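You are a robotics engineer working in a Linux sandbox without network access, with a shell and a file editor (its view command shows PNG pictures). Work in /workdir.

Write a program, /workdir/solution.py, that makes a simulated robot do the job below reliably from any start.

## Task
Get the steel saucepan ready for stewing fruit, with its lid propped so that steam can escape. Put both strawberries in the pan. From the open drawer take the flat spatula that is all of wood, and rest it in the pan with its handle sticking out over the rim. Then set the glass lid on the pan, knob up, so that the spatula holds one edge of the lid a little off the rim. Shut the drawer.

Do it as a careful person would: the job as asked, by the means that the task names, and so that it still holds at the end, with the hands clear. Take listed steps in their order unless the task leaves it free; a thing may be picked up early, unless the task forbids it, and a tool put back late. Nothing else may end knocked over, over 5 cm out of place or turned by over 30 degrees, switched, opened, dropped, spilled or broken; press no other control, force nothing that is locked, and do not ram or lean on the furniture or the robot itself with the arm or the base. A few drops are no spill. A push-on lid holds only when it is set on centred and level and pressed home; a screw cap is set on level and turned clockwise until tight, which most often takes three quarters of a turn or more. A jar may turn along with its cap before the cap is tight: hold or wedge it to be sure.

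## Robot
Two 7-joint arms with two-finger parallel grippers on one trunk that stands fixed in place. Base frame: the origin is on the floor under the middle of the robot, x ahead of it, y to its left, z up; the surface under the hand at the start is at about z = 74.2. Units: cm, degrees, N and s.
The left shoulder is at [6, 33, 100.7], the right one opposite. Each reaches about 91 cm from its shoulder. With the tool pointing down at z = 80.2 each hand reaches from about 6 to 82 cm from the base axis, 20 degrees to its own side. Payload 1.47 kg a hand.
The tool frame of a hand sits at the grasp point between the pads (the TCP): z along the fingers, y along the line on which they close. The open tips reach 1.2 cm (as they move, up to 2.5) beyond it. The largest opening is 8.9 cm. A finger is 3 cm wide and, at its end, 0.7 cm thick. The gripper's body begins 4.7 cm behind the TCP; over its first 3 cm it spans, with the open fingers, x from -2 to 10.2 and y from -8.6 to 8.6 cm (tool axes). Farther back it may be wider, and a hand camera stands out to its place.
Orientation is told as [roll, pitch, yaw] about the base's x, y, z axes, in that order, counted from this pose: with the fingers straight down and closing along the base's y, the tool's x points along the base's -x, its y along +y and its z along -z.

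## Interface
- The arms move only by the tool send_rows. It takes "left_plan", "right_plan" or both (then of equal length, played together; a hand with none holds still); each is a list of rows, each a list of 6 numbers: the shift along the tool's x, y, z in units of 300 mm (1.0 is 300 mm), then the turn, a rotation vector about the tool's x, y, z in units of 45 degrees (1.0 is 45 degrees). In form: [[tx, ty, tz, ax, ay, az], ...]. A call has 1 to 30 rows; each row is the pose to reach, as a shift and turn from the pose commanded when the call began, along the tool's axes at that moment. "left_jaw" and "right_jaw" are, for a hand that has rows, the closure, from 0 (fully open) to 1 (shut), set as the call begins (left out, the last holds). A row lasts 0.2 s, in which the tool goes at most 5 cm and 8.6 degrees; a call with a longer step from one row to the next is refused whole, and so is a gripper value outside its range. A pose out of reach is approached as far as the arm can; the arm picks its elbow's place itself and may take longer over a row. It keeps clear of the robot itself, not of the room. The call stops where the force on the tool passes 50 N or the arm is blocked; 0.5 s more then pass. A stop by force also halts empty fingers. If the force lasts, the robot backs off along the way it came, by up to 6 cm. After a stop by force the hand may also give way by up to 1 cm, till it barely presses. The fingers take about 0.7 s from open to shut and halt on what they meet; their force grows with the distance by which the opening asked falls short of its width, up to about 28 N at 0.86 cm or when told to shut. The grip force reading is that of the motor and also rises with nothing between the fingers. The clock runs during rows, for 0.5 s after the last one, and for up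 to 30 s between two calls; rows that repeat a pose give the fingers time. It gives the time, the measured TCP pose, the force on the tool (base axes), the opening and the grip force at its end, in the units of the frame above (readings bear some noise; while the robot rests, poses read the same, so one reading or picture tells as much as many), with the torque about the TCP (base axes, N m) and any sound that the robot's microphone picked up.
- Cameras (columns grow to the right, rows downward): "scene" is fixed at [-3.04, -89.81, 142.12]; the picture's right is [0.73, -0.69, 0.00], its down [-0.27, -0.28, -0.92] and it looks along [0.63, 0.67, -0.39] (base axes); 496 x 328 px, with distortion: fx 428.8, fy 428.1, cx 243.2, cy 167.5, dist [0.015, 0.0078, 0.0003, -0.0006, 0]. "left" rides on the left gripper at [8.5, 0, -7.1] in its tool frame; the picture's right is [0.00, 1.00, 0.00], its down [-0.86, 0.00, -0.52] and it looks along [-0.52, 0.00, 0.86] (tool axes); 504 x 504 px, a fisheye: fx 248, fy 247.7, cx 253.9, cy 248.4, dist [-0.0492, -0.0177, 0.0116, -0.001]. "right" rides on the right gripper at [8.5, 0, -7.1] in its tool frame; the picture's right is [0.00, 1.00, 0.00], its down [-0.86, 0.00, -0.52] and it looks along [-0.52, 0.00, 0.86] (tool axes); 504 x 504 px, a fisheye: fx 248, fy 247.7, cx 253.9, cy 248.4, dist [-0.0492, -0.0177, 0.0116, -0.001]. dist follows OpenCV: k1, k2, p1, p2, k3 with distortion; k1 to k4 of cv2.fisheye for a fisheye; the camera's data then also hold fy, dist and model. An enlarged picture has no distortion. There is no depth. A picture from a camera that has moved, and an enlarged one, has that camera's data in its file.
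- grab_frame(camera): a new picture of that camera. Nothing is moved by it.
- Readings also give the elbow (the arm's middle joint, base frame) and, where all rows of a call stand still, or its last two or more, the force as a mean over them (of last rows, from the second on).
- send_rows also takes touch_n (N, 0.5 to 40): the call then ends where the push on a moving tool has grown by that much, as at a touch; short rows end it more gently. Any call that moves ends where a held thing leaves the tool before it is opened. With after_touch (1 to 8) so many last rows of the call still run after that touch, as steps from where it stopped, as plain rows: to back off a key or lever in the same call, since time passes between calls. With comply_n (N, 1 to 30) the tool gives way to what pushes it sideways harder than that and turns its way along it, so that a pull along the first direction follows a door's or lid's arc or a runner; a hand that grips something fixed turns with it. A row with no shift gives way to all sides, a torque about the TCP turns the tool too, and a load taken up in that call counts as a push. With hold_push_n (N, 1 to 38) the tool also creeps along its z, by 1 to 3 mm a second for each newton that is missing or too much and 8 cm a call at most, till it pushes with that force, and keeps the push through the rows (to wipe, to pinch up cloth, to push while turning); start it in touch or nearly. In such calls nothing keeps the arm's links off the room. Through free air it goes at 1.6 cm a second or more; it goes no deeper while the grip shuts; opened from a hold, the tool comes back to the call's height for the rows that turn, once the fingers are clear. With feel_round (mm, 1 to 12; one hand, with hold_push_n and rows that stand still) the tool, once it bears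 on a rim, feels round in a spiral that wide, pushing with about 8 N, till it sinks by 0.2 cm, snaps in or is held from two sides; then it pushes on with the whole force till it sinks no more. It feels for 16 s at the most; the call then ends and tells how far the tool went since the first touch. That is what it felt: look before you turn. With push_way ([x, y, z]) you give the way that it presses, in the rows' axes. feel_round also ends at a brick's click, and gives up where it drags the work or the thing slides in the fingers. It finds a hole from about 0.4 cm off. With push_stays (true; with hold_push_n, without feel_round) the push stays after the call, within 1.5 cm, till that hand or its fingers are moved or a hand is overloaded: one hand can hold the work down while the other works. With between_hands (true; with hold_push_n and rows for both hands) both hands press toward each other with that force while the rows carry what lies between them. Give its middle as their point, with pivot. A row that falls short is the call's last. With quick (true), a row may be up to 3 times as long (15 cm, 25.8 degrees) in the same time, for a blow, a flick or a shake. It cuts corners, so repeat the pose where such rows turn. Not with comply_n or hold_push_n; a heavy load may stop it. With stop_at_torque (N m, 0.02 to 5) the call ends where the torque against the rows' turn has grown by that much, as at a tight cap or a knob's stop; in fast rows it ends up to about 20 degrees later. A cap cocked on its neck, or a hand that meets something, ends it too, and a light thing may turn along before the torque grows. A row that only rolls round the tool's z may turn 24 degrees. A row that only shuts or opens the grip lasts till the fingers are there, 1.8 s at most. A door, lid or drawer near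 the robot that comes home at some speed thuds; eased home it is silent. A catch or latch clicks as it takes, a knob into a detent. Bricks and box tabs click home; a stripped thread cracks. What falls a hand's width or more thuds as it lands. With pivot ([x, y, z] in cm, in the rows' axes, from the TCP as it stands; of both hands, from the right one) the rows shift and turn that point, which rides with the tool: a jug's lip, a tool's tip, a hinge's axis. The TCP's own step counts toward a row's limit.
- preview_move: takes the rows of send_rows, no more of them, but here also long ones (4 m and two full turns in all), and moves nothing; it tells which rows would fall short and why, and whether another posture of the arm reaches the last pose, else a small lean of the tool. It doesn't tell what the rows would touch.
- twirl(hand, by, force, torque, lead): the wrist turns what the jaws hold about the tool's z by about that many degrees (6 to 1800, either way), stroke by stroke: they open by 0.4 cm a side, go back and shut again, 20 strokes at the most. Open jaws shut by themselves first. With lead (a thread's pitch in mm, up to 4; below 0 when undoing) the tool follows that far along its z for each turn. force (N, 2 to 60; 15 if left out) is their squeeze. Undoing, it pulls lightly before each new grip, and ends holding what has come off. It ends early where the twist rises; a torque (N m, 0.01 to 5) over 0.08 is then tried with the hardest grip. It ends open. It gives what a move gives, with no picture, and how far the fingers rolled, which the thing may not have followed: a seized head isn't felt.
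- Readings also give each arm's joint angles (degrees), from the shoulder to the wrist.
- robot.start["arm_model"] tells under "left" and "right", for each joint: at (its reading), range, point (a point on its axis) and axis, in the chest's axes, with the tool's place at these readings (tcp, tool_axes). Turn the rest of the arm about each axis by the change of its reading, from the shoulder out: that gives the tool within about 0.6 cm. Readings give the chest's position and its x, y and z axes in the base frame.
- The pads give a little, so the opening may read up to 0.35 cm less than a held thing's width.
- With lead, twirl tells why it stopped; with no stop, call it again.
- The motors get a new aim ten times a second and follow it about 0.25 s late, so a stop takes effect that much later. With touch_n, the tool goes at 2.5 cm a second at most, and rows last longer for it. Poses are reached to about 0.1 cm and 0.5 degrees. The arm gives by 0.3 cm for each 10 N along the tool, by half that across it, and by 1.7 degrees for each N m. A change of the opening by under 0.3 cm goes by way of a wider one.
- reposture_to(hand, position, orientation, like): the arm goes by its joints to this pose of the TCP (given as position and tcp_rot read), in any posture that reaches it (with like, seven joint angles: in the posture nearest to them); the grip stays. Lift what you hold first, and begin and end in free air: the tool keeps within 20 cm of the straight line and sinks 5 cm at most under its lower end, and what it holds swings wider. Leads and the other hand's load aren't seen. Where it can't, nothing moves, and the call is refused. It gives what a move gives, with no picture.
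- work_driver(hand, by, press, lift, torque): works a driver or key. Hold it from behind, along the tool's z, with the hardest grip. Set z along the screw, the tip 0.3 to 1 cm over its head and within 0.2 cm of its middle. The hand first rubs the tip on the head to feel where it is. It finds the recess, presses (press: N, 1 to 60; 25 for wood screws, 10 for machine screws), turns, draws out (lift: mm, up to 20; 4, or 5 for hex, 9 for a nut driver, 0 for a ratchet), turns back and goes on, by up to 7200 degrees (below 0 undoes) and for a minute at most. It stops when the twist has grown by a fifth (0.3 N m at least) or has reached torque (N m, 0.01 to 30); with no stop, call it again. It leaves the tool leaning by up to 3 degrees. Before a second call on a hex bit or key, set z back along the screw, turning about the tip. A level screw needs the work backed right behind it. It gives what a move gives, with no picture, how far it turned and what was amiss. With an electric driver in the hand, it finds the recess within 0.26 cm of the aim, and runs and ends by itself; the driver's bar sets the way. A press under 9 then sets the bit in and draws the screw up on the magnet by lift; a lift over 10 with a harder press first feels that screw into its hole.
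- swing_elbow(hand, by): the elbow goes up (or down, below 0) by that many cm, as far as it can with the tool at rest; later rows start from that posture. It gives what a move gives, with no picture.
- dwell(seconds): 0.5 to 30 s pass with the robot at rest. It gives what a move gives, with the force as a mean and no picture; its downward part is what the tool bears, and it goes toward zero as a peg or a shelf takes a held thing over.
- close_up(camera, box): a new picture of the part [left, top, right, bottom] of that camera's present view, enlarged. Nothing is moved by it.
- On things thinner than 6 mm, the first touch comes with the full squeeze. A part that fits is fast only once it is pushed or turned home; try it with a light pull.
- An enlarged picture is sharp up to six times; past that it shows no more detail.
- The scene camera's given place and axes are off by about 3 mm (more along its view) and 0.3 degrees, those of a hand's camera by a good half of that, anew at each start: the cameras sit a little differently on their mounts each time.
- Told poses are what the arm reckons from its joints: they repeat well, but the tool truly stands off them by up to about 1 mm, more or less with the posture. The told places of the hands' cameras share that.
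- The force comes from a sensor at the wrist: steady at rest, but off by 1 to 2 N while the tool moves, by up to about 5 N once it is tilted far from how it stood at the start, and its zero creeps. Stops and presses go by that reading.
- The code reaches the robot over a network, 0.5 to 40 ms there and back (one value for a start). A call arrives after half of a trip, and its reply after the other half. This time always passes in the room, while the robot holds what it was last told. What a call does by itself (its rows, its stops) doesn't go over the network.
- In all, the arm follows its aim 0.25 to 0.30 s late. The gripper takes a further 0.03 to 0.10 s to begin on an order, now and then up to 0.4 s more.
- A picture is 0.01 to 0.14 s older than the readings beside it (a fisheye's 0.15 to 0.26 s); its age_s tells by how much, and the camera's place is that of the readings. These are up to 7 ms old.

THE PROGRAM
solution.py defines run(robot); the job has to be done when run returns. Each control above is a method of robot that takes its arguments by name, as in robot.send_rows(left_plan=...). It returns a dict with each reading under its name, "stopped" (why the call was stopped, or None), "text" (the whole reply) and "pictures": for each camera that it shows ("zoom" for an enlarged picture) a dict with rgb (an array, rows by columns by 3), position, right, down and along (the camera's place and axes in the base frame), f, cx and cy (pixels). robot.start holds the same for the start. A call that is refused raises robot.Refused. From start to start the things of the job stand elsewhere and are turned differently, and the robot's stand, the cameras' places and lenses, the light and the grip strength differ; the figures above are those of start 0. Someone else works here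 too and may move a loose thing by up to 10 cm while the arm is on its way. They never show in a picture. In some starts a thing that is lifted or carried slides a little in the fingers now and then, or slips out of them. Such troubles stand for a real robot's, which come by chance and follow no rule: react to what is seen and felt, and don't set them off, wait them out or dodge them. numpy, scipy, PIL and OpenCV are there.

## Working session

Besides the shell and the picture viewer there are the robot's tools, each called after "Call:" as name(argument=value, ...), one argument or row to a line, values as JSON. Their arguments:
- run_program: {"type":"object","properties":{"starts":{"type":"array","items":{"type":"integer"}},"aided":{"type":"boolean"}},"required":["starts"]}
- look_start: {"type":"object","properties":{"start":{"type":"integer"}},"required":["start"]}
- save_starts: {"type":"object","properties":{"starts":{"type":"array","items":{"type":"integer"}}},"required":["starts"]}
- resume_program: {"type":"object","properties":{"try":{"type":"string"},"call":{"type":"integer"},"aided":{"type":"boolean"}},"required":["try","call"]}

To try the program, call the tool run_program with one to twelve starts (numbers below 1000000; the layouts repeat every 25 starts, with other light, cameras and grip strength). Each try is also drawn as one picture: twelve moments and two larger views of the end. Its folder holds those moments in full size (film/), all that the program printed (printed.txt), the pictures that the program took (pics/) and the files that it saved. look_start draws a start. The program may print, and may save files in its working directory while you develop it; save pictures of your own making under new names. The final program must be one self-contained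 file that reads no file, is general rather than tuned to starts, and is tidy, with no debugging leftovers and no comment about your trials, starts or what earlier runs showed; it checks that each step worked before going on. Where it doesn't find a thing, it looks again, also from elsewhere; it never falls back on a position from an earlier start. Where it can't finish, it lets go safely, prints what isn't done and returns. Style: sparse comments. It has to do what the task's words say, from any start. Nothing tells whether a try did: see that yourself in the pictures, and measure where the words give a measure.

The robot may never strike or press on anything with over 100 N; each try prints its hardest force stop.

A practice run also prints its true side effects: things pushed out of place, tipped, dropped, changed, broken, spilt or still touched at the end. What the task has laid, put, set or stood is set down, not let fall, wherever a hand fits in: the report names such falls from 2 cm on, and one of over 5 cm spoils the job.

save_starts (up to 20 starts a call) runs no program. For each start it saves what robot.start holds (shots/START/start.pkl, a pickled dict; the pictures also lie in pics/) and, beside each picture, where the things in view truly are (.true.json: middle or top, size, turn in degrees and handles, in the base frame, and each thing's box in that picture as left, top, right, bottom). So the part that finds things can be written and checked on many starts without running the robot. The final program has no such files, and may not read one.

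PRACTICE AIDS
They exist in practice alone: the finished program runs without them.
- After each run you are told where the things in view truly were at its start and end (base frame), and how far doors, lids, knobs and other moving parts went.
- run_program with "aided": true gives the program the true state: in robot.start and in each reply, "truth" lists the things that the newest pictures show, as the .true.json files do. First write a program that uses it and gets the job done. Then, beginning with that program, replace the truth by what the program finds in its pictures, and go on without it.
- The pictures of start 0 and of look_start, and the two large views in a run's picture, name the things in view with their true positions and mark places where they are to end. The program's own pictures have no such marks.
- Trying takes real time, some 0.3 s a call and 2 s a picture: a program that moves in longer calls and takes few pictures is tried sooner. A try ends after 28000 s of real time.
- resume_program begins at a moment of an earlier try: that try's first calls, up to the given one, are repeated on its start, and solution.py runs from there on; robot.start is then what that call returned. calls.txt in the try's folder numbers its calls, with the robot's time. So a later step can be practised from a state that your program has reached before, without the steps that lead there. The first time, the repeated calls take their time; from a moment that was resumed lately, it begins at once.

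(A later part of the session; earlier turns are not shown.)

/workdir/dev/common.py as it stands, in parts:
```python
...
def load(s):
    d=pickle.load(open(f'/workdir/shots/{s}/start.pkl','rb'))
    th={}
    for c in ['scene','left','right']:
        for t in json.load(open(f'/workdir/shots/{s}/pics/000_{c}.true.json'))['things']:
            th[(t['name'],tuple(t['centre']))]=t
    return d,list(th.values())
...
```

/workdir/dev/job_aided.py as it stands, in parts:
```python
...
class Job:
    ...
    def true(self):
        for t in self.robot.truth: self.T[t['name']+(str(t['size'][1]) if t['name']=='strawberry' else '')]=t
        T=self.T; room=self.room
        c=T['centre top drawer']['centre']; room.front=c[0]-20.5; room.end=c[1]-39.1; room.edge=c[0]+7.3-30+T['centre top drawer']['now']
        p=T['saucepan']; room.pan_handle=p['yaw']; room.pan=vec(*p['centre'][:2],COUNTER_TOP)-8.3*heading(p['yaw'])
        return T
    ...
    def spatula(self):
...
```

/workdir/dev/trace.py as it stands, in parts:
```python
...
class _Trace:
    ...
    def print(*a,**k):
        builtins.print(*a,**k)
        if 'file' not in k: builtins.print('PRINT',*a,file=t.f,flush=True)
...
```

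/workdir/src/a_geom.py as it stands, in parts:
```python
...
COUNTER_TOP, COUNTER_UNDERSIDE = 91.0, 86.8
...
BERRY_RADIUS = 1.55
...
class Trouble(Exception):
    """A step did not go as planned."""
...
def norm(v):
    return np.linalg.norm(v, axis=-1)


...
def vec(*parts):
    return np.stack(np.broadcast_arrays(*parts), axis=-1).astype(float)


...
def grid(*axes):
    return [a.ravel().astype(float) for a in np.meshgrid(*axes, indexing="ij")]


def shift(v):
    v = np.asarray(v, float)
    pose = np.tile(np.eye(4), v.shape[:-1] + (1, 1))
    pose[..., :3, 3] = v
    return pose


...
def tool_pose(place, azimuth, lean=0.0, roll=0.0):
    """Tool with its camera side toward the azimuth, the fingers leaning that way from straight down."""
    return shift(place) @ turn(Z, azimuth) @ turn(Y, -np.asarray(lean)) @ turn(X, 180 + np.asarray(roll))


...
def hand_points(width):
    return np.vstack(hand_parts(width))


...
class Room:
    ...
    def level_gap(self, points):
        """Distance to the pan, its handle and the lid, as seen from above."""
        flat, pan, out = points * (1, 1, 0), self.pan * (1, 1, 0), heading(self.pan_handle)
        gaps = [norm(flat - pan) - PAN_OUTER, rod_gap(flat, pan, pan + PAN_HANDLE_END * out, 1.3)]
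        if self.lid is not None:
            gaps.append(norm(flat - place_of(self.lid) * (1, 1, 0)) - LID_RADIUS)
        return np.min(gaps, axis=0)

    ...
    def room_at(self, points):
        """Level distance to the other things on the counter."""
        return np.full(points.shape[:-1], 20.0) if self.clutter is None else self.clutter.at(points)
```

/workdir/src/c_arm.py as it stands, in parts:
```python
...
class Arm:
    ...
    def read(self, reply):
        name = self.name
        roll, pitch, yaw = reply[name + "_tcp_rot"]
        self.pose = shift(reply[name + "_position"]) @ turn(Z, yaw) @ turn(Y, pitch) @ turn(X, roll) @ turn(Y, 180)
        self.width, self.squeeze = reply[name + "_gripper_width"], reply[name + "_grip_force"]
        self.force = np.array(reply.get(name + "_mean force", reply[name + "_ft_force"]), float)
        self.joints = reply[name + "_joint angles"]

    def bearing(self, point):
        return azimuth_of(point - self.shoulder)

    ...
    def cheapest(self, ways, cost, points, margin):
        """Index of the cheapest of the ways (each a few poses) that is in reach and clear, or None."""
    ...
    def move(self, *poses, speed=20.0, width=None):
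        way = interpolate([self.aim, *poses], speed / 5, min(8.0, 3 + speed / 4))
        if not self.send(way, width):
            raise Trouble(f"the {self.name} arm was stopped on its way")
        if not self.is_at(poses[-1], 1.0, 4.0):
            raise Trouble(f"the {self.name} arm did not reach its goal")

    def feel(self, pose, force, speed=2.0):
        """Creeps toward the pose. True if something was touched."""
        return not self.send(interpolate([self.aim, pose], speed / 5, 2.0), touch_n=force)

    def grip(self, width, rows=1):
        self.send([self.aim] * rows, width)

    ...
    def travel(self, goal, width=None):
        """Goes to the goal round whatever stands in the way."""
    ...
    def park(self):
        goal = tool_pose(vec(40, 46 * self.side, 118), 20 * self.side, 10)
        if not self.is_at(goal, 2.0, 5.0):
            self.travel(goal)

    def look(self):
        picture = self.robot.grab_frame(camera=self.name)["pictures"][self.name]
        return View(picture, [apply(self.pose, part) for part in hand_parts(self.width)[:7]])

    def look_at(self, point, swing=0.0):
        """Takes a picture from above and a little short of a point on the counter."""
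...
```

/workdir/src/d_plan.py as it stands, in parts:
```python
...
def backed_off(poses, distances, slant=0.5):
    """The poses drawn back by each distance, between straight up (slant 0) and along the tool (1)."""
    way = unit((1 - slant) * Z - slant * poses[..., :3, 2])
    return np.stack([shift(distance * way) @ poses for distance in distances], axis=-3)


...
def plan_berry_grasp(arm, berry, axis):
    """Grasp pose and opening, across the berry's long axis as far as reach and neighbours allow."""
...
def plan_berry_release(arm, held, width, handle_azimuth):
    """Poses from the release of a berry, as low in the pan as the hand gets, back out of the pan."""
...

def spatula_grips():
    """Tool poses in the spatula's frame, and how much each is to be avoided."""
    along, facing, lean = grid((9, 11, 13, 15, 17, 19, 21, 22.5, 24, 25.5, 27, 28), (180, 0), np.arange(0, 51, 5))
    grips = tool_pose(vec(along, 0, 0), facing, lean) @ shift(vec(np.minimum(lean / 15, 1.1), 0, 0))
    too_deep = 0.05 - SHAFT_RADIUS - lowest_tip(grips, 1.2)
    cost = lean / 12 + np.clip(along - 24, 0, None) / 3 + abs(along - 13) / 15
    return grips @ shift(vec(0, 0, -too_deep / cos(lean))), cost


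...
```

```bash
cd /workdir && cat dev/job_aided.py dev/trace.py dev/common.py solution.py
```

```text
class View:
    def __init__(s,*a): pass

class Job:
    def __init__(self, robot):
        self.robot=robot; self.room=Room()
        self.left,self.right=Arm(robot,'left',self.room),Arm(robot,'right',self.room)
        self.T={}
    def true(self):
        for t in self.robot.truth: self.T[t['name']+(str(t['size'][1]) if t['name']=='strawberry' else '')]=t
        T=self.T; room=self.room
        c=T['centre top drawer']['centre']; room.front=c[0]-20.5; room.end=c[1]-39.1; room.edge=c[0]+7.3-30+T['centre top drawer']['now']
        p=T['saucepan']; room.pan_handle=p['yaw']; room.pan=vec(*p['centre'][:2],COUNTER_TOP)-8.3*heading(p['yaw'])
        return T
    def spat(self):
        t=self.true()['wooden spatula']
        return shift(np.array(t['centre'])-0.05*Z)@turn(Z,t['yaw']+180)@turn(Y,-t['tilt'])@shift(-SPATULA_LENGTH/2*X)
    def lid(self):
        return shift(vec(*self.true()['saucepan lid']['centre'][:2],COUNTER_TOP))
    def survey(self):
        self.true(); room=self.room; room.lid=self.lid()
        for arm in (self.left,self.right):
            arm.move(shift(vec(40,30*arm.side,122)-place_of(arm.aim))@arm.aim)
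        for arm in (self.right,self.left):
            arm.face_forward()
            arm.move(tool_pose(vec(52,16*arm.side,120),0,22)); arm.look()
            arm.move(tool_pose(vec(54,44*arm.side,120),0,22)); arm.look()
            if arm is self.right: arm.park()
        self.true()
    def berry(self,key,other):
        arm,room=self.left,self.room
        T=self.true(); room.berries=[np.array(T[other]['centre'])]
        for _ in range(3):
            b=vec(*T[key]['centre'][:2],COUNTER_TOP+BERRY_RADIUS)
            pose,width=plan_berry_grasp(arm,b,T[key]['yaw'])
            near,hover=backed_off(pose,(1.2,7),0.8)
            arm.travel(hover,width); arm.look(); T=self.true()
            if norm(b[:2]-T[key]['centre'][:2])<0.3: break
        arm.move(near,speed=8); arm.feel(pose,3); arm.look()
        w=4.2
        while w>2.2:
            arm.grip(w)
            if arm.squeeze>4: break
            w-=0.15 if arm.squeeze<1 else max(0.04,(5.3-arm.squeeze)/32)
        held=(np.linalg.inv(arm.aim)@np.append(b,1))[:3]
        arm.load=held+1.7*np.array([X,-X,Z])
        arm.move(backed_off(arm.aim,[4],0.8)[0],speed=8)
        arm.look_at(room.pan); self.true()
        if arm.squeeze<1.5: raise Trouble('lost berry')
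        w=arm.width+0.7
        way,fall=plan_berry_release(arm,held,w,self.right.bearing(room.pan)+180)
        print('fall',fall)
        arm.travel(way[-1]); arm.look(); arm.move(way[1],speed=7); arm.feel(way[0],2)
        arm.grip(w,2); arm.load=arm.load[:0]
        arm.move(way[-1],speed=8)
        arm.look_at(room.pan); T=self.true()
        room.berries=[np.array(T[k]['centre']) for k in (key,other)]
    def spatula(self):
        arm,room=self.right,self.room
        arm.travel(tool_pose(vec(room.edge-13,room.end+14,102),0,5),2.8); arm.look()
        for k in range(3):
            for _ in range(3):
                sp=self.spat()
                grip=plan_spatula_grasp(arm,sp)
                if grip is None:
                    pose,by=plan_spatula_slide(arm,sp); print('slide',by)
                    arm.travel(shift(12*Z)@pose,0.3); arm.look(); arm.move(shift(1.2*Z)@pose,speed=10)
                    arm.feel(shift(-0.8*Z)@pose,2.5,1.5)
                    arm.send([arm.aim]*4+list(interpolate([arm.aim,shift(by)@arm.aim],0.4,2)),hold_push_n=5)
                    arm.aim=arm.pose
                    arm.move(shift(12*Z)@arm.aim,speed=10)
                    arm.travel(tool_pose(vec(room.edge-13,room.end+14,102),0,5),2.8); arm.look()
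                    continue
                print('grip',np.round(place_of(grip),1),np.round(grip[:3,2],2))
                pose=sp@grip
                deep,near,hover=backed_off(pose,(-0.4,1.2,10),0.6)
                arm.travel(hover,2.6); arm.look()
                if norm(place_of(sp)-place_of(self.spat()))<0.3: break
            arm.move(near,speed=8)
            if arm.feel(deep,2.5,1.2): arm.move(shift(0.08*Z)@arm.aim)
            arm.grip(0,2)
            grip=np.linalg.inv(sp)@arm.aim
            arm.load=apply(np.linalg.inv(grip),spatula_points())
            if sp[2,3]<85: arm.move(*plan_drawer_exit(arm,arm.aim,grip),speed=9)
            else: arm.move(backed_off(arm.aim,[4],0.3)[0],speed=8)
            arm.look(); self.true()
            if arm.width<0.5: raise Trouble('lost spatula')
            plan=plan_spatula_rest(arm,grip)
            if plan[0] is not None and (plan[1]<10 or k>0):
                way=plan[0]; print('rest cost',plan[1])
                arm.travel(way[-1]); arm.look(); arm.move(way[2],way[1],speed=7); arm.feel(shift(-1.0*Z)@way[0],1.5,1.2)
                arm.grip(3.0,2); arm.load=arm.load[:0]
                arm.move(backed_off(arm.aim,[5],1)[0],speed=8)
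                room.spatula=self.spat()
                arm.look_at(room.pan); room.spatula=self.spat()
                return
            pose=plan_spatula_regrip(arm,grip)
            arm.travel(shift(4*Z)@pose); arm.move(shift(1.2*Z)@pose,speed=8); arm.feel(shift(-0.6*Z)@pose,2,1.2)
            arm.grip(2.8,2); arm.load=arm.load[:0]
            arm.move(backed_off(arm.aim,[7],0.5)[0],speed=10); arm.look()
    def put_lid(self):
        arm,room=self.right,self.room
        for _ in range(3):
            lid=self.lid(); room.lid=None
            target=propped_lid(room.pan,azimuth_of(apply(room.spatula,17.5*X[None])[0]-room.pan))
            grip=plan_lid_grasp(arm,lid,target); room.lid=lid
            near,hover=backed_off(lid@grip,(1.2,7),0.7)
            arm.travel(hover,6.5); arm.look()
            if norm(place_of(lid)-place_of(self.lid()))<0.3: break
        arm.move(near,speed=8); arm.feel(lid@grip,3); arm.grip(0,2); room.lid=None
        arm.load=apply(np.linalg.inv(grip),lid_points())
        arm.move(shift(3*Z)@arm.aim,speed=6); arm.grip(0,3); arm.look()
        way=plan_lid_rest(arm,grip,target)
        arm.travel(way[-1]); arm.look(); self.left.look(); arm.move(way[1],speed=6); arm.feel(shift(-1.5*Z)@way[0],2.5,1.2)
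        arm.grip(0,3)
        arm.grip(6.0,2); arm.load=arm.load[:0]
        arm.move(backed_off(arm.aim,[6],0.8)[0],speed=8); room.lid=target
        arm.look_at(room.pan)
        sc=self.robot.start['pictures']['scene']; d=room.pan+8*Z-sc['position']
        u=sc['cx']+sc['f']*(d@sc['right'])/(d@sc['along']); v=sc['cy']+sc['f']*(d@sc['down'])/(d@sc['along']); h=20*sc['f']/(d@sc['along'])
        self.box=[int(u-h),int(v-h*.66),int(u+h),int(v+h*.66)]
    def drawer(self):
        arm,room=self.right,self.room
        self.true()
        y=room.end+36
        def at(x,lean): return tool_pose(vec(x,y,DRAWER_FRONT_TOP-3.5),0,lean)@shift(-2.5*Z)
        shut=room.edge+FRONT_SETBACK
        start=at(room.front-3.5,15)
        arm.travel(shift(8*Z)@start,0.5); arm.move(start,speed=8)
        arm.feel(at(room.front+1,15),6)
        arm.move(at(shut-12,50),at(shut-3,55),speed=6)
        arm.feel(at(shut+1,55),10,1.2)
        arm.move(shift(-6*X+3*Z)@arm.aim,speed=8)
        arm.move(tool_pose(vec(room.edge-14,room.end+14,104),0,5)); arm.look()
        self.true(); arm.park()
        self.robot.close_up(camera='scene',box=self.box)

def run(robot):
    j=Job(robot); j.survey()
    j.berry('strawberry3.4','strawberry3.2'); j.berry('strawberry3.2','strawberry3.4'); j.left.park()
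    j.spatula(); j.put_lid(); j.drawer()


# ---- development tracing (not part of the final program)
import pickle as _pickle, time as _time, traceback as _tb, sys as _sys
class _Trace:
    def __init__(s, robot):
        s.r=robot; s.start=robot.start; s.Refused=robot.Refused; s.pics=[]; s.f=open('trace.txt','w'); s.n=0
        s.truth=robot.start.get('truth'); s.last={}; s.reply=robot.start
        for c,p in robot.start.get('pictures',{}).items(): s.keep(c,p,robot.start,'start')
    def keep(s,c,p,r,who):
        q=dict(p); q['rgb']=cv2.imencode('.png',p['rgb'])[1]
        st={k:v for k,v in s.reply.items() if k.endswith(('_position','_tcp_rot','_width'))}
        s.pics.append(dict(n=s.n,cam=c,pic=q,truth=r.get('truth'),state=st,who=who))
    def note(s,*a):
        print(*a,file=s.f,flush=True)
    def __getattr__(s,name):
        fn=getattr(s.r,name)
        def call(**kw):
            who='/'.join(f.name for f in _tb.extract_stack()[:-1] if f.name not in('<module>','run','_run','call','send','main','<lambda>','attempt','<listcomp>'))[-60:]
            r=fn(**kw); s.n+=1
            if 'left_position' in r: s.reply=r
            if r.get('truth'): s.truth=r['truth']
            for c,p in r.get('pictures',{}).items(): s.keep(c,p,r,who)
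            if name=='preview_move':
                if 'short' in r['text']: s.note(s.n,who,'PREVIEW',r['text'][:200])
            elif name in('send_rows','reposture_to','dwell'):
                h=kw.get('hand') or ('left' if 'left_plan' in kw else 'right')
                ex=[l[:150] for l in r['text'].split('\n') if not l.startswith(('time_s','left_','right_','chest','left joints','right joints','stops so'))]
                s.note(s.n,'t%.0f'%r['time_s'],who,h[0],r[h+'_position'],r[h+'_tcp_rot'],'F',r[h+'_ft_force'],'w',r[h+'_gripper_width'],r[h+'_grip_force'],'j',[int(j) for j in r[h+'_joint angles']],*ex)
            else: s.note(s.n,who,name,kw.get('camera'))
            for t in r.get('truth') or []:
                if t['name'] in('strawberry','saucepan','saucepan lid','wooden spatula','centre top drawer'):
                    k=t['name']+str(t.get('size',[0,''])[1]); v=np.array(t['centre']+[t.get('yaw',0)/10,t.get('tilt',0)/10])
                    if k not in s.last or abs(v-s.last[k]).max()>0.15:
                        s.last[k]=v; s.note('        TRUE',k,t['centre'],t.get('yaw'),t.get('tilt'))
            return r
        return call
_run=run
def run(robot):
    global print, TR
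    t=TR=_Trace(robot)
    import builtins
    def print(*a,**k):
        builtins.print(*a,**k)
        if 'file' not in k: builtins.print('PRINT',*a,file=t.f,flush=True)
    try: _run(t)
    finally:
        t.note('cpu',_time.process_time()); _pickle.dump(t.pics,open('log.pkl','wb'))
import pickle, json, glob, numpy as np
def load(s):
    d=pickle.load(open(f'/workdir/shots/{s}/start.pkl','rb'))
    th={}
    for c in ['scene','left','right']:
        for t in json.load(open(f'/workdir/shots/{s}/pics/000_{c}.true.json'))['things']:
            th[(t['name'],tuple(t['centre']))]=t
    return d,list(th.values())
import cv2
def project(pic,P):
    P=np.asarray(P,float); d=P-np.asarray(pic['position'])
    x=d@np.asarray(pic['right']); y=d@np.asarray(pic['down']); z=d@np.asarray(pic['along'])
    k=pic.get('dist'); fy=pic.get('fy',pic['f'])
    if pic.get('model')=='fisheye':
        r=np.hypot(x,y)+1e-9; t=np.arctan2(r,z); t2=t*t
        s=t*(1+t2*(k[0]+t2*(k[1]+t2*(k[2]+t2*k[3]))))/r
        a,b=x*s,y*s
    else:
        z=np.maximum(z,1e-3); a,b=x/z,y/z
        if k is not None:
            r2=a*a+b*b; g=1+r2*(k[0]+r2*(k[1]+r2*k[4]))
            a,b=a*g+2*k[2]*a*b+k[3]*(r2+2*a*a), b*g+k[2]*(r2+2*b*b)+2*k[3]*a*b
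    return np.stack([pic['f']*a+pic['cx'],fy*b+pic['cy']],-1)
def ortho(pic,z,x0,x1,y0,y1,res):
    xs=np.arange(x0,x1,res); ys=np.arange(y0,y1,res)
    X,Y=np.meshgrid(xs,ys,indexing='ij')
    uv=project(pic,np.stack([X,Y,np.full_like(X,z)],-1)).astype(np.float32)
    return cv2.remap(pic['rgb'],uv[...,0],uv[...,1],cv2.INTER_CUBIC)
def tile(ims,n):
    h=max(i.shape[0] for i in ims); w=max(i.shape[1] for i in ims)
    W=np.zeros((h*((len(ims)+n-1)//n),w*n,3),np.uint8)
    for k,i in enumerate(ims):
        if i.ndim==2: i=np.stack([i]*3,-1)
        W[h*(k//n):h*(k//n)+i.shape[0],w*(k%n):w*(k%n)+i.shape[1]]=i
    return W
def save(name,im):
    cv2.imwrite('/workdir/v/'+name,im[...,::-1] if im.ndim==3 else im)
def label(im,t):
    im=np.ascontiguousarray(im); cv2.putText(im,str(t),(3,14),0,0.5,(0,255,255),1); return im
def run(robot):
    print(robot.start['text'])
    for i in range(4):
        r=robot.dwell(seconds=.5); print(r['left_gripper_width'],r['left_grip_force'])
```

```bash
cd /workdir && sed 's#_run_module_as_main/_run_code/##' runs/006_start15/trace.txt | sed -n 25,60p | cut -c1-260; echo; cat runs/007_start15/printed.txt | head -40; cat runs/008_start15/printed.txt | head -40; sed -n 20,36p runs/006_start15/calls.txt | cut -c1-250
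```

```text
21 t30 berry/grip l [64.35, 59.66, 93.9] [0.1, 10.0, -125.2] F [-0.1, 0.2, 0.0] w 4.17 0.2 j [8, 34, -41, 85, 20, 59, 19]
22 t31 berry/grip l [64.35, 59.66, 93.9] [0.1, 10.0, -125.2] F [0.0, 0.1, 0.1] w 4.08 0.1 j [8, 34, -41, 85, 20, 59, 19]
23 t32 berry/grip l [64.35, 59.66, 93.9] [0.1, 10.0, -125.3] F [-0.1, 0.1, 0.0] w 3.87 0.0 j [8, 34, -41, 85, 20, 59, 19]
24 t34 berry/grip l [64.35, 59.66, 93.9] [0.1, 10.0, -125.2] F [-0.1, 0.3, 0.1] w 3.72 0.2 j [8, 34, -41, 85, 20, 59, 19]
25 t35 berry/grip l [64.35, 59.66, 93.9] [0.1, 10.0, -125.2] F [0.0, 0.3, 0.0] w 3.63 0.0 j [8, 34, -41, 85, 20, 59, 19]
26 t36 berry/grip l [64.35, 59.66, 93.9] [0.1, 10.0, -125.2] F [0.0, 0.3, 0.0] w 3.45 0.0 j [8, 34, -41, 85, 20, 59, 19]
27 t38 berry/grip l [64.35, 59.66, 93.9] [0.1, 10.0, -125.2] F [0.0, 0.3, 0.1] w 3.33 0.4 j [8, 34, -41, 85, 20, 59, 19]
28 t39 berry/grip l [64.34, 59.65, 93.91] [0.1, 10.0, -125.3] F [0.0, 0.4, 0.0] w 3.21 1.0 j [8, 34, -41, 85, 20, 59, 19] stopped in row 1 (left hand): the held thing left the tool; the commanded pose is now the measured one
29 t41 berry/grip l [64.34, 59.65, 93.92] [0.1, 10.0, -125.3] F [0.0, 0.3, -0.1] w 3.09 1.7 j [8, 34, -41, 85, 20, 59, 19] stopped in row 1 (left hand): the held thing left the tool; the commanded pose is now the measured one
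30 t43 berry/grip l [64.34, 59.65, 93.93] [0.1, 10.0, -125.3] F [-0.1, 0.4, 0.1] w 3.03 2.3 j [8, 34, -41, 85, 20, 59, 19]
31 t44 berry/grip l [64.34, 59.64, 93.94] [0.1, 10.0, -125.3] F [0.1, 0.3, 0.0] w 3.0 7.0 j [8, 34, -41, 85, 20, 59, 19]
32 t45 berry/move l [63.98, 59.27, 97.49] [0.1, 10.1, -125.2] F [-0.1, -0.2, 0.4] w 2.85 0.0 j [8, 32, -42, 82, 18, 63, 20] stopped in row 3 (left hand): the held thing left the tool; the commanded pose is now the measured one
        TRUE strawberry3.4 [65.2, 59.5, 92.3] -80.0 76
cpu 0.56285585

2.97 1.2 [{'name': 'strawberry', 'centre': [64.3, 59.9, 92.6], 'size': [4.0, 3.4, 3.2], 'yaw': -118.0, 'tilt': 0, 'foot_top_z': [91.0, 94.2]}, {'name': 'strawberry', 'centre': [78.3, 47.3, 92.3], 'size': [4.0, 3.2, 3.0], 'yaw': -152.0, 'tilt': 21, 'foot_top_z': [89.9, 94.6]}]
time_s: 39.4
left_position: [64.33, 59.65, 93.92]
left_tcp_rot: [0.1, 10.0, -125.3]
left_ft_force: [0.0, 0.4, 0.0]
left_mean force: [-0.09, 0.28, 0.26]
left_ft_torque: [-0.06, 0.0, -0.01]
left_gripper_width: 3.21
left_grip_force: 1.3
left_joint angles: [8.0, 34.6, -41.3, 85.3, 20.2, 59.6, 19.4]
left_elbow: [26.2, 33.71, 122.61]
right_position: [40.03, -45.98, 117.98]
right_tcp_rot: [-0.1, 10.3, 159.9]
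right_ft_force: [0.1, 0.0, 0.1]
right_mean force: [0.1, 0.08, 0.11]
right_ft_torque: [0.0, 0.02, 0.0]
right_gripper_width: 0.51
right_grip_force: 0.1
right_joint angles: [-14.5, -27.0, -4.5, 110.2, -2.1, 86.5, 1.3]
right_elbow: [-2.49, -31.2, 129.2]
left joints allow a turn about the tool's z of: [210.0, -170.0]
chest position: [-0.0, -0.0, 100.7]
chest axes: [[1.0, 0.0, 0.0], [0.0, 1.0, 0.0], [0.0, 0.0, 1.0]]
stopped in row 1 (left hand): the held thing left the tool; the commanded pose is now the measured one
3.21 1.1
3.21 1.3
3.21 1.1
3.21 1.0
20 28.5 s grab_frame
21 29.7 s send_rows
22 31.0 s send_rows
23 32.4 s send_rows
24 33.7 s send_rows
25 35.0 s send_rows
26 36.5 s send_rows
27 37.8 s send_rows
28 39.4 s send_rows
29 41.2 s send_rows
30 42.7 s send_rows
31 44.0 s send_rows
32 45.4 s send_rows
```

```bash
cd /workdir && sed 's#_run_module_as_main/_run_code/##' runs/006_start17/trace.txt | grep -n "berry" | cut -c1-230 | head -70
```

```text
2:        TRUE strawberry3.4 [56.4, 12.3, 92.6] -171.0 0
4:        TRUE strawberry3.2 [64.9, 43.0, 92.3] 34.0 21
20:16 t25 berry/travel/move l [55.38, 12.12, 100.92] [-0.1, 10.0, -172.3] F [-0.2, 0.4, -0.2] w 5.6 0.1 j [18, 5, 6, 106, -7, 60, 35]
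21:17 berry/look grab_frame left
22:18 t26 berry/move l [56.11, 12.24, 95.13] [0.0, 10.0, -172.3] F [0.2, 0.2, 0.8] w 5.6 0.1 j [18, 8, 6, 111, -7, 51, 36]
23:19 t28 berry/feel l [56.27, 12.27, 93.93] [0.0, 10.0, -172.3] F [-0.3, 0.4, 0.1] w 5.6 0.1 j [18, 9, 5, 112, -8, 49, 36]
24:20 berry/look grab_frame left
25:21 t28 berry/grip l [56.28, 12.26, 93.93] [0.0, 10.0, -172.3] F [-0.3, 0.5, 0.1] w 4.19 0.0 j [18, 9, 5, 112, -8, 49, 36]
26:22 t30 berry/grip l [56.28, 12.26, 93.93] [0.0, 10.0, -172.3] F [-0.2, 0.3, 0.3] w 4.12 0.1 j [18, 9, 5, 112, -8, 49, 36]
27:23 t31 berry/grip l [56.28, 12.26, 93.93] [0.0, 10.0, -172.3] F [-0.3, 0.2, 0.3] w 3.96 0.0 j [18, 9, 5, 112, -8, 49, 36]
28:24 t33 berry/grip l [56.28, 12.26, 93.93] [0.0, 10.0, -172.3] F [-0.3, 0.2, 0.3] w 3.76 0.1 j [18, 9, 5, 112, -8, 49, 36]
29:25 t34 berry/grip l [56.28, 12.26, 93.93] [0.0, 10.0, -172.3] F [-0.6, 0.2, 0.2] w 3.64 0.0 j [18, 9, 5, 112, -8, 49, 36]
30:26 t35 berry/grip l [56.28, 12.26, 93.93] [0.0, 10.0, -172.3] F [-0.3, 0.3, 0.5] w 3.4 0.0 j [18, 9, 5, 112, -8, 49, 36]
31:27 t37 berry/grip l [56.28, 12.26, 93.93] [0.0, 10.0, -172.3] F [-0.1, 0.1, 0.2] w 3.37 0.5 j [18, 9, 5, 112, -8, 49, 36]
32:28 t38 berry/grip l [56.27, 12.26, 93.95] [0.0, 10.0, -172.3] F [-0.3, 0.1, 0.0] w 3.28 1.2 j [18, 9, 5, 112, -8, 49, 36] stopped in row 1 (left hand): the held thing left the tool; the commanded pose is now the measured one
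33:29 t39 berry/grip l [56.27, 12.26, 93.95] [0.0, 10.0, -172.3] F [-0.3, 0.0, 0.3] w 3.2 4.0 j [18, 9, 5, 112, -8, 49, 36]
34:30 t40 berry/grip l [56.28, 12.26, 93.95] [0.0, 10.0, -172.3] F [-0.3, 0.0, 0.3] w 3.2 4.1 j [18, 9, 5, 112, -8, 49, 36]
35:31 t41 berry/move l [55.7, 12.16, 97.93] [0.0, 10.0, -172.3] F [0.0, -0.1, 0.1] w 3.2 3.9 j [18, 6, 6, 109, -7, 55, 36]
36:        TRUE strawberry3.4 [55.8, 12.2, 96.5] -171.0 0
37:33 t43 berry/look_at/travel/move l [51.14, -5.5, 113.05] [0.3, 38.1, 139.6] F [-0.9, -0.1, 0.8] w 3.2 3.8 j [26, -4, 13, 111, 2, 35, -1]
38:        TRUE strawberry3.4 [51.7, -5.9, 111.9] 141.0 28
39:34 berry/look_at/look grab_frame left
41:36 t46 berry/travel/move l [60.64, -13.65, 105.18] [-0.2, 20.2, 139.4] F [-0.3, 0.2, 0.0] w 3.2 4.2 j [33, 36, 12, 60, -9, 64, 3]
42:        TRUE strawberry3.4 [60.9, -13.8, 103.9] 141.0 10
43:37 berry/look grab_frame left
44:38 t48 berry/move l [61.4, -14.22, 95.77] [-0.2, 20.3, 139.4] F [0.1, 0.1, 0.2] w 3.2 4.0 j [32, 38, 12, 71, -10, 50, 5]
45:        TRUE strawberry3.4 [61.7, -14.4, 94.4] 141.0 10
46:39 t49 berry/feel l [61.56, -14.35, 94.55] [-0.2, 20.3, 139.4] F [0.1, -0.4, 0.7] w 3.2 3.6 j [32, 39, 11, 71, -10, 49, 5] stopped in row 4 (left hand): the force on the tool changed by as much as was asked; the commanded pose 
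47:        TRUE strawberry3.4 [61.8, -14.5, 93.2] 141.0 7
48:40 t50 berry/grip l [61.56, -14.35, 94.55] [-0.2, 20.2, 139.4] F [-0.2, -0.1, 0.1] w 3.96 0.1 j [32, 39, 11, 71, -10, 49, 5]
49:        TRUE strawberry3.4 [62.8, -15.2, 92.6] 139.0 36
50:41 t53 berry/move l [60.64, -13.64, 105.35] [0.2, 19.7, 139.6] F [0.3, 0.2, -0.3] w 3.96 0.1 j [33, 36, 12, 58, -8, 65, 3]
51:43 t55 berry/look_at/travel/move l [51.23, -5.68, 113.07] [0.2, 37.7, 139.6] F [-0.8, -0.1, 0.9] w 3.96 0.1 j [25, -3, 14, 110, 2, 35, -1]
52:44 berry/look_at/look grab_frame left
53:46 t58 berry/travel/move l [63.91, 42.35, 100.92] [-0.5, 9.8, -148.0] F [0.0, 0.8, -0.1] w 5.63 0.1 j [0, 14, -7, 94, -2, 62, 25]
54:47 berry/look grab_frame left
55:48 t60 berry/move l [64.58, 42.89, 95.25] [-0.4, 9.8, -148.0] F [0.0, 0.2, 0.1] w 5.63 0.1 j [-1, 18, -7, 98, -2, 54, 24]
56:49 t62 berry/feel l [64.7, 42.94, 94.09] [-0.4, 9.8, -148.0] F [0.0, 0.2, -0.1] w 5.63 0.1 j [-1, 19, -7, 99, -2, 52, 24]
57:50 berry/look grab_frame left
58:51 t62 berry/grip l [64.7, 42.93, 94.09] [-0.4, 9.8, -148.0] F [0.0, 0.0, -0.1] w 4.25 0.0 j [-1, 19, -7, 99, -2, 52, 24]
59:52 t64 berry/grip l [64.7, 42.93, 94.09] [-0.4, 9.8, -148.0] F [0.2, 0.1, -0.1] w 4.03 0.0 j [-1, 19, -7, 99, -2, 52, 24]
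60:53 t65 berry/grip l [64.7, 42.93, 94.09] [-0.4, 9.8, -148.0] F [0.0, 0.0, 0.0] w 3.96 0.1 j [-1, 19, -7, 99, -2, 52, 24]
61:54 t67 berry/grip l [64.7, 42.93, 94.09] [-0.4, 9.8, -148.0] F [0.1, 0.1, -0.1] w 3.8 0.0 j [-1, 19, -7, 99, -2, 52, 24]
62:55 t68 berry/grip l [64.7, 42.93, 94.09] [-0.4, 9.8, -148.0] F [0.1, 0.1, -0.1] w 3.64 0.2 j [-1, 19, -7, 99, -2, 52, 24]
63:56 t69 berry/grip l [64.71, 42.93, 94.09] [-0.4, 9.8, -148.0] F [0.3, 0.2, -0.1] w 3.44 0.1 j [-1, 19, -7, 99, -2, 52, 24]
64:57 t71 berry/grip l [64.7, 42.93, 94.09] [-0.4, 9.8, -148.0] F [0.2, 0.0, 0.0] w 3.31 0.2 j [-1, 19, -7, 99, -2, 52, 24]
65:58 t72 berry/grip l [64.7, 42.93, 94.11] [-0.4, 9.8, -148.0] F [0.2, 0.0, 0.1] w 3.24 1.2 j [-1, 18, -7, 99, -2, 52, 24] stopped in row 1 (left hand): the held thing left the tool; the commanded pose is now the measured one
66:59 t74 berry/grip l [64.7, 42.93, 94.13] [-0.4, 9.8, -148.0] F [0.2, 0.1, 0.0] w 3.11 1.4 j [-1, 18, -7, 99, -2, 52, 24] stopped in row 1 (left hand): the held thing left the tool; the commanded pose is now the measured one
67:60 t76 berry/grip l [64.7, 42.92, 94.14] [-0.4, 9.8, -148.0] F [0.3, 0.2, 0.0] w 3.04 2.5 j [-1, 18, -7, 99, -2, 52, 24]
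68:61 t78 berry/grip l [64.7, 42.92, 94.14] [-0.4, 9.8, -148.0] F [0.3, 0.4, 0.0] w 3.04 2.9 j [-1, 18, -7, 99, -2, 52, 24]
69:62 t78 berry/grip l [64.7, 42.92, 94.14] [-0.4, 9.8, -148.0] F [0.2, 0.3, 0.1] w 3.01 4.9 j [-1, 18, -7, 99, -2, 52, 24]
70:63 t80 berry/move l [64.22, 42.59, 98.14] [-0.4, 9.8, -148.0] F [0.0, 0.4, -0.3] w 3.01 5.3 j [-1, 16, -7, 96, -2, 58, 24]
71:        TRUE strawberry3.2 [64.4, 42.7, 96.3] 35.0 21
72:65 t84 berry/look_at/travel/move l [51.07, -5.54, 113.04] [-0.1, 38.0, 139.4] F [-1.1, -0.3, 0.3] w 3.01 5.0 j [24, -4, 15, 111, 2, 35, -1]
73:        TRUE strawberry3.2 [51.9, -6.2, 111.5] -37.0 47
74:66 berry/look_at/look grab_frame left
76:68 t87 berry/travel/move l [61.24, -16.59, 105.27] [-0.2, 30.3, 94.5] F [-0.3, -0.1, 0.1] w 3.01 4.7 j [25, 44, 20, 50, 8, 66, -49]
77:        TRUE strawberry3.2 [61.3, -17.4, 103.6] -82.0 40
78:69 berry/look grab_frame left
79:70 t89 berry/move l [61.41, -18.01, 96.33] [0.0, 30.2, 94.6] F [-0.7, 0.3, 0.0] w 3.01 4.8 j [25, 46, 20, 61, 8, 53, -52]
80:        TRUE strawberry3.2 [61.5, -18.8, 94.6] -82.0 39
81:71 t91 berry/feel l [61.4, -18.18, 94.87] [0.0, 30.2, 94.6] F [-0.4, -0.1, 0.1] w 3.01 4.8 j [25, 47, 20, 62, 8, 51, -52]
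82:        TRUE strawberry3.2 [61.5, -19.0, 93.2] -82.0 39
83:72 t92 berry/grip l [61.4, -18.18, 94.9] [0.0, 30.2, 94.6] F [-0.2, -0.1, 0.3] w 3.73 0.0 j [25, 47, 20, 62, 8, 51, -52]
84:        TRUE strawberry3.2 [61.6, -19.5, 92.8] -83.0 21
85:73 t94 berry/move l [61.32, -16.5, 105.21] [0.0, 30.1, 94.6] F [-0.2, -0.6, -0.3] w 3.73 0.1 j [25, 44, 20, 49, 7, 66, -49]
86:75 t96 berry/look_at/travel/move l [51.14, -5.45, 112.94] [-0.1, 38.1, 139.8] F [-1.2, -0.1, 0.5] w 3.73 0.1 j [23, -4, 16, 111, 1, 34, 0]
87:76 berry/look_at/look grab_frame left
```

Call:
resume_program(
  try="006_start15",
  call=30,
  aided=true,
)

```text
start 15: the program ran to its end; ended at 47 s after 4 calls; force stops 0; side effects: strawberry is still touched; picture: runs/009_start15/film.png
truly, at the start (base frame, cm): strawberry middle [64.4, 59.8, 92.6], turned -118.0 degrees; saucepan middle [67.7, 21.1, 95.9], turned -79.0 degrees; strawberry middle [78.3, 47.3, 92.3], turned -152.0 degrees; wooden spatula middle [44.7, -21.3, 74.8], turned -174.0 degrees; centre top drawer middle [45.7, 9.3, 76.5], slid to 30.0 (shut 0.0, open 46.0); saucepan lid middle [68.5, -22.3, 93.9], turned -154.0 degrees
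truly, at the end (base frame, cm): strawberry middle [64.3, 59.9, 92.6], turned -118.0 degrees; saucepan middle [67.7, 21.1, 95.9], turned -79.0 degrees; strawberry middle [78.3, 47.3, 92.3], turned -152.0 degrees; wooden spatula middle [44.7, -21.3, 74.8], turned -174.0 degrees; centre top drawer middle [45.7, 9.3, 76.5], slid to 30.0 (shut 0.0, open 46.0); saucepan lid middle [68.5, -22.3, 93.9], turned -154.0 degrees; cereal bowl middle [92.0, 45.2, 94.4], turned -90.0 degrees; turner middle [49.0, 40.0, 75.2], turned 0.0 degrees; kitchen scale middle [97.0, 68.0, 91.9], turned -90.0 degrees; left top drawer middle [75.4, 88.2, 76.6], slid to 0.0 (shut 0.0, open 46.0); whisk middle [49.0, 30.0, 76.9], turned 0.0 degrees
truly, parts that move: centre top drawer slides from 0 (shut) to 460 (open) mm: 300 at the start, 300 to 300 on the way, 300 at the end; left top drawer slides from 0 (shut) to 460 (open) mm: 0 at the start, 0 to 0 on the way, 0 at the end
time_s: 42.7
left_position: [64.33, 59.65, 93.94]
left_tcp_rot: [0.1, 10.0, -125.3]
left_ft_force: [-0.1, 0.4, 0.1]
left_mean force: [-0.12, 0.32, 0.09]
left_ft_torque: [-0.05, 0.02, 0.0]
left_gripper_width: 3.03
left_grip_force: 3.0
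left_joint angles: [8.0, 34.6, -41.3, 85.3, 20.2, 59.6, 19.4]
left_elbow: [26.2, 33.71, 122.61]
right_position: [40.03, -45.98, 117.98]
right_tcp_rot: [-0.1, 10.3, 159.9]
right_ft_force: [0.1, 0.1, 0.2]
right_mean force: [0.06, 0.06, 0.1]
right_ft_torque: [-0.01, 0.02, 0.0]
right_gripper_width: 0.51
right_grip_force: 0.1
right_joint angles: [-14.5, -27.0, -4.5, 110.2, -2.1, 86.5, 1.3]
right_elbow: [-2.49, -31.2, 129.2]
left joints allow a turn about the tool's z of: [210.0, -170.0]
chest position: [-0.0, -0.0, 100.7]
chest axes: [[1.0, 0.0, 0.0], [0.0, 1.0, 0.0], [0.0, 0.0, 1.0]]
3.03 2.7
3.03 2.9
3.03 2.7
3.03 2.6
```

```bash
cd /workdir && python - <<'E'
import re
s=open('dev/job_aided.py').read()
a=s.index("    def berry(self,key,other):"); b=s.index("    def spatula(self):")
new='''    def pick(self,arm,key):
        room=self.room; T=self.true()
        for _ in range(3):
            b=vec(*T[key]['centre'][:2],COUNTER_TOP+BERRY_RADIUS)
            pose,width=plan_berry_grasp(arm,b,T[key]['yaw'])
            near,hover=backed_off(pose,(1.2,7),0.8)
            arm.travel(hover,width); arm.look(); T=self.true()
            if norm(b[:2]-T[key]['centre'][:2])<0.3: break
        arm.move(near,speed=8); arm.feel(pose,3); arm.look()
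        w=4.1
        for _ in range(25):
            arm.grip(w)
            if arm.squeeze>1.9 or arm.width<2.3: break
            w=arm.width-np.interp(arm.squeeze,(0.3,0.6,1.2),(0.2,0.12,0.09))
        held=(np.linalg.inv(arm.aim)@np.append(b,1))[:3]
        arm.load=held+1.7*np.array([X,-X,Z])
        arm.move(backed_off(arm.aim,[4],0.8)[0],speed=8)
        return held
    def berry(self,key,other):
        room=self.room
        T=self.true(); room.berries=[np.array(T[other]['centre'])]
        b=vec(*T[key]['centre'][:2],COUNTER_TOP+BERRY_RADIUS); az=self.right.bearing(room.pan)+180
        fall={a:(plan_berry_release(a,vec(0,0,1.3),3.9,az) or (0,9))[1] for a in (self.left,self.right)}
        can={a:plan_berry_grasp(a,b,T[key]['yaw']) is not None for a in fall}
        arm=min(fall,key=lambda a:max(fall[a],1.5)+0.3*(not can[a])+0.001*norm(b-a.shoulder))
        print('falls',list(fall.values()),list(can.values()))
        if not can[arm]:
            giver=self.left if arm is self.right else self.right
            arm.park()
            held=self.pick(giver,key)
            way=plan_berry_relay(giver,arm,held,giver.width+1)
            giver.travel(way[-1]); giver.look(); giver.move(way[1],speed=8); giver.feel(shift(-0.3*Z)@way[0],1.2,1.2)
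            giver.grip(giver.width+1,2); giver.load=giver.load[:0]
            giver.move(way[-1],speed=8); giver.look()
        (self.left if arm is self.right else self.right).park()
        held=self.pick(arm,key)
        arm.look_at(room.pan); self.true()
        if arm.squeeze<1: raise Trouble('lost berry')
        w=arm.width+0.7
        way,fall=plan_berry_release(arm,held,w,az)
        print('fall',fall)
        arm.travel(way[-1]); arm.look(); arm.move(way[1],speed=7); arm.feel(way[0],1.5,1.5)
        arm.grip(w,2); arm.load=arm.load[:0]
        arm.move(way[-1],speed=8)
        arm.look_at(room.pan); T=self.true()
        room.berries=[np.array(T[k]['centre']) for k in (key,other)]
'''
open('dev/job_aided.py','w').write(s[:a]+new+s[b:])
s=open('src/d_plan.py').read()
a=s.index("def spatula_grips():")
new='''def plan_berry_relay(giver, taker, held, width):
    """Poses from setting a berry on bare counter, within the other arm's reach, back to above it."""
    room = giver.room
    depth, y, lean = grid(np.arange(5, 24, 2), np.arange(-30, 31, 2), np.arange(10, 51, 10))
    spot = vec(room.edge + depth, y, COUNTER_TOP + BERRY_RADIUS)
    free = np.min([room.room_at(spot), room.level_gap(spot)] + [norm(spot - other) - 2 for other in room.berries], 0)
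    cost = (np.clip(11 - free, 0, None) ** 2 / 4 + np.clip(norm(spot - taker.shoulder) - 60, 0, None) / 3
            + np.clip(9 - depth, 0, None) + lean / 15)
    ways = backed_off(tool_pose(spot, giver.bearing(spot), lean) @ shift(-held), (0, 1.2, 4, 7), 0.7)
    best = giver.cheapest(ways, cost, hand_points(width), 1.0)
    return None if best is None else ways[best]


'''
open('src/d_plan.py','w').write(s[:a]+new+s[a:])
s=open('dev/trace.py').read()
s=s.replace("('<module>','run',","('_run_module_as_main','_run_code','<module>','run',")
open('dev/trace.py','w').write(s)
E
cat src/a_geom.py src/c_arm.py src/d_plan.py dev/job_aided.py dev/trace.py > solution.py; python -c "import solution"
```

```text
(no output)
```

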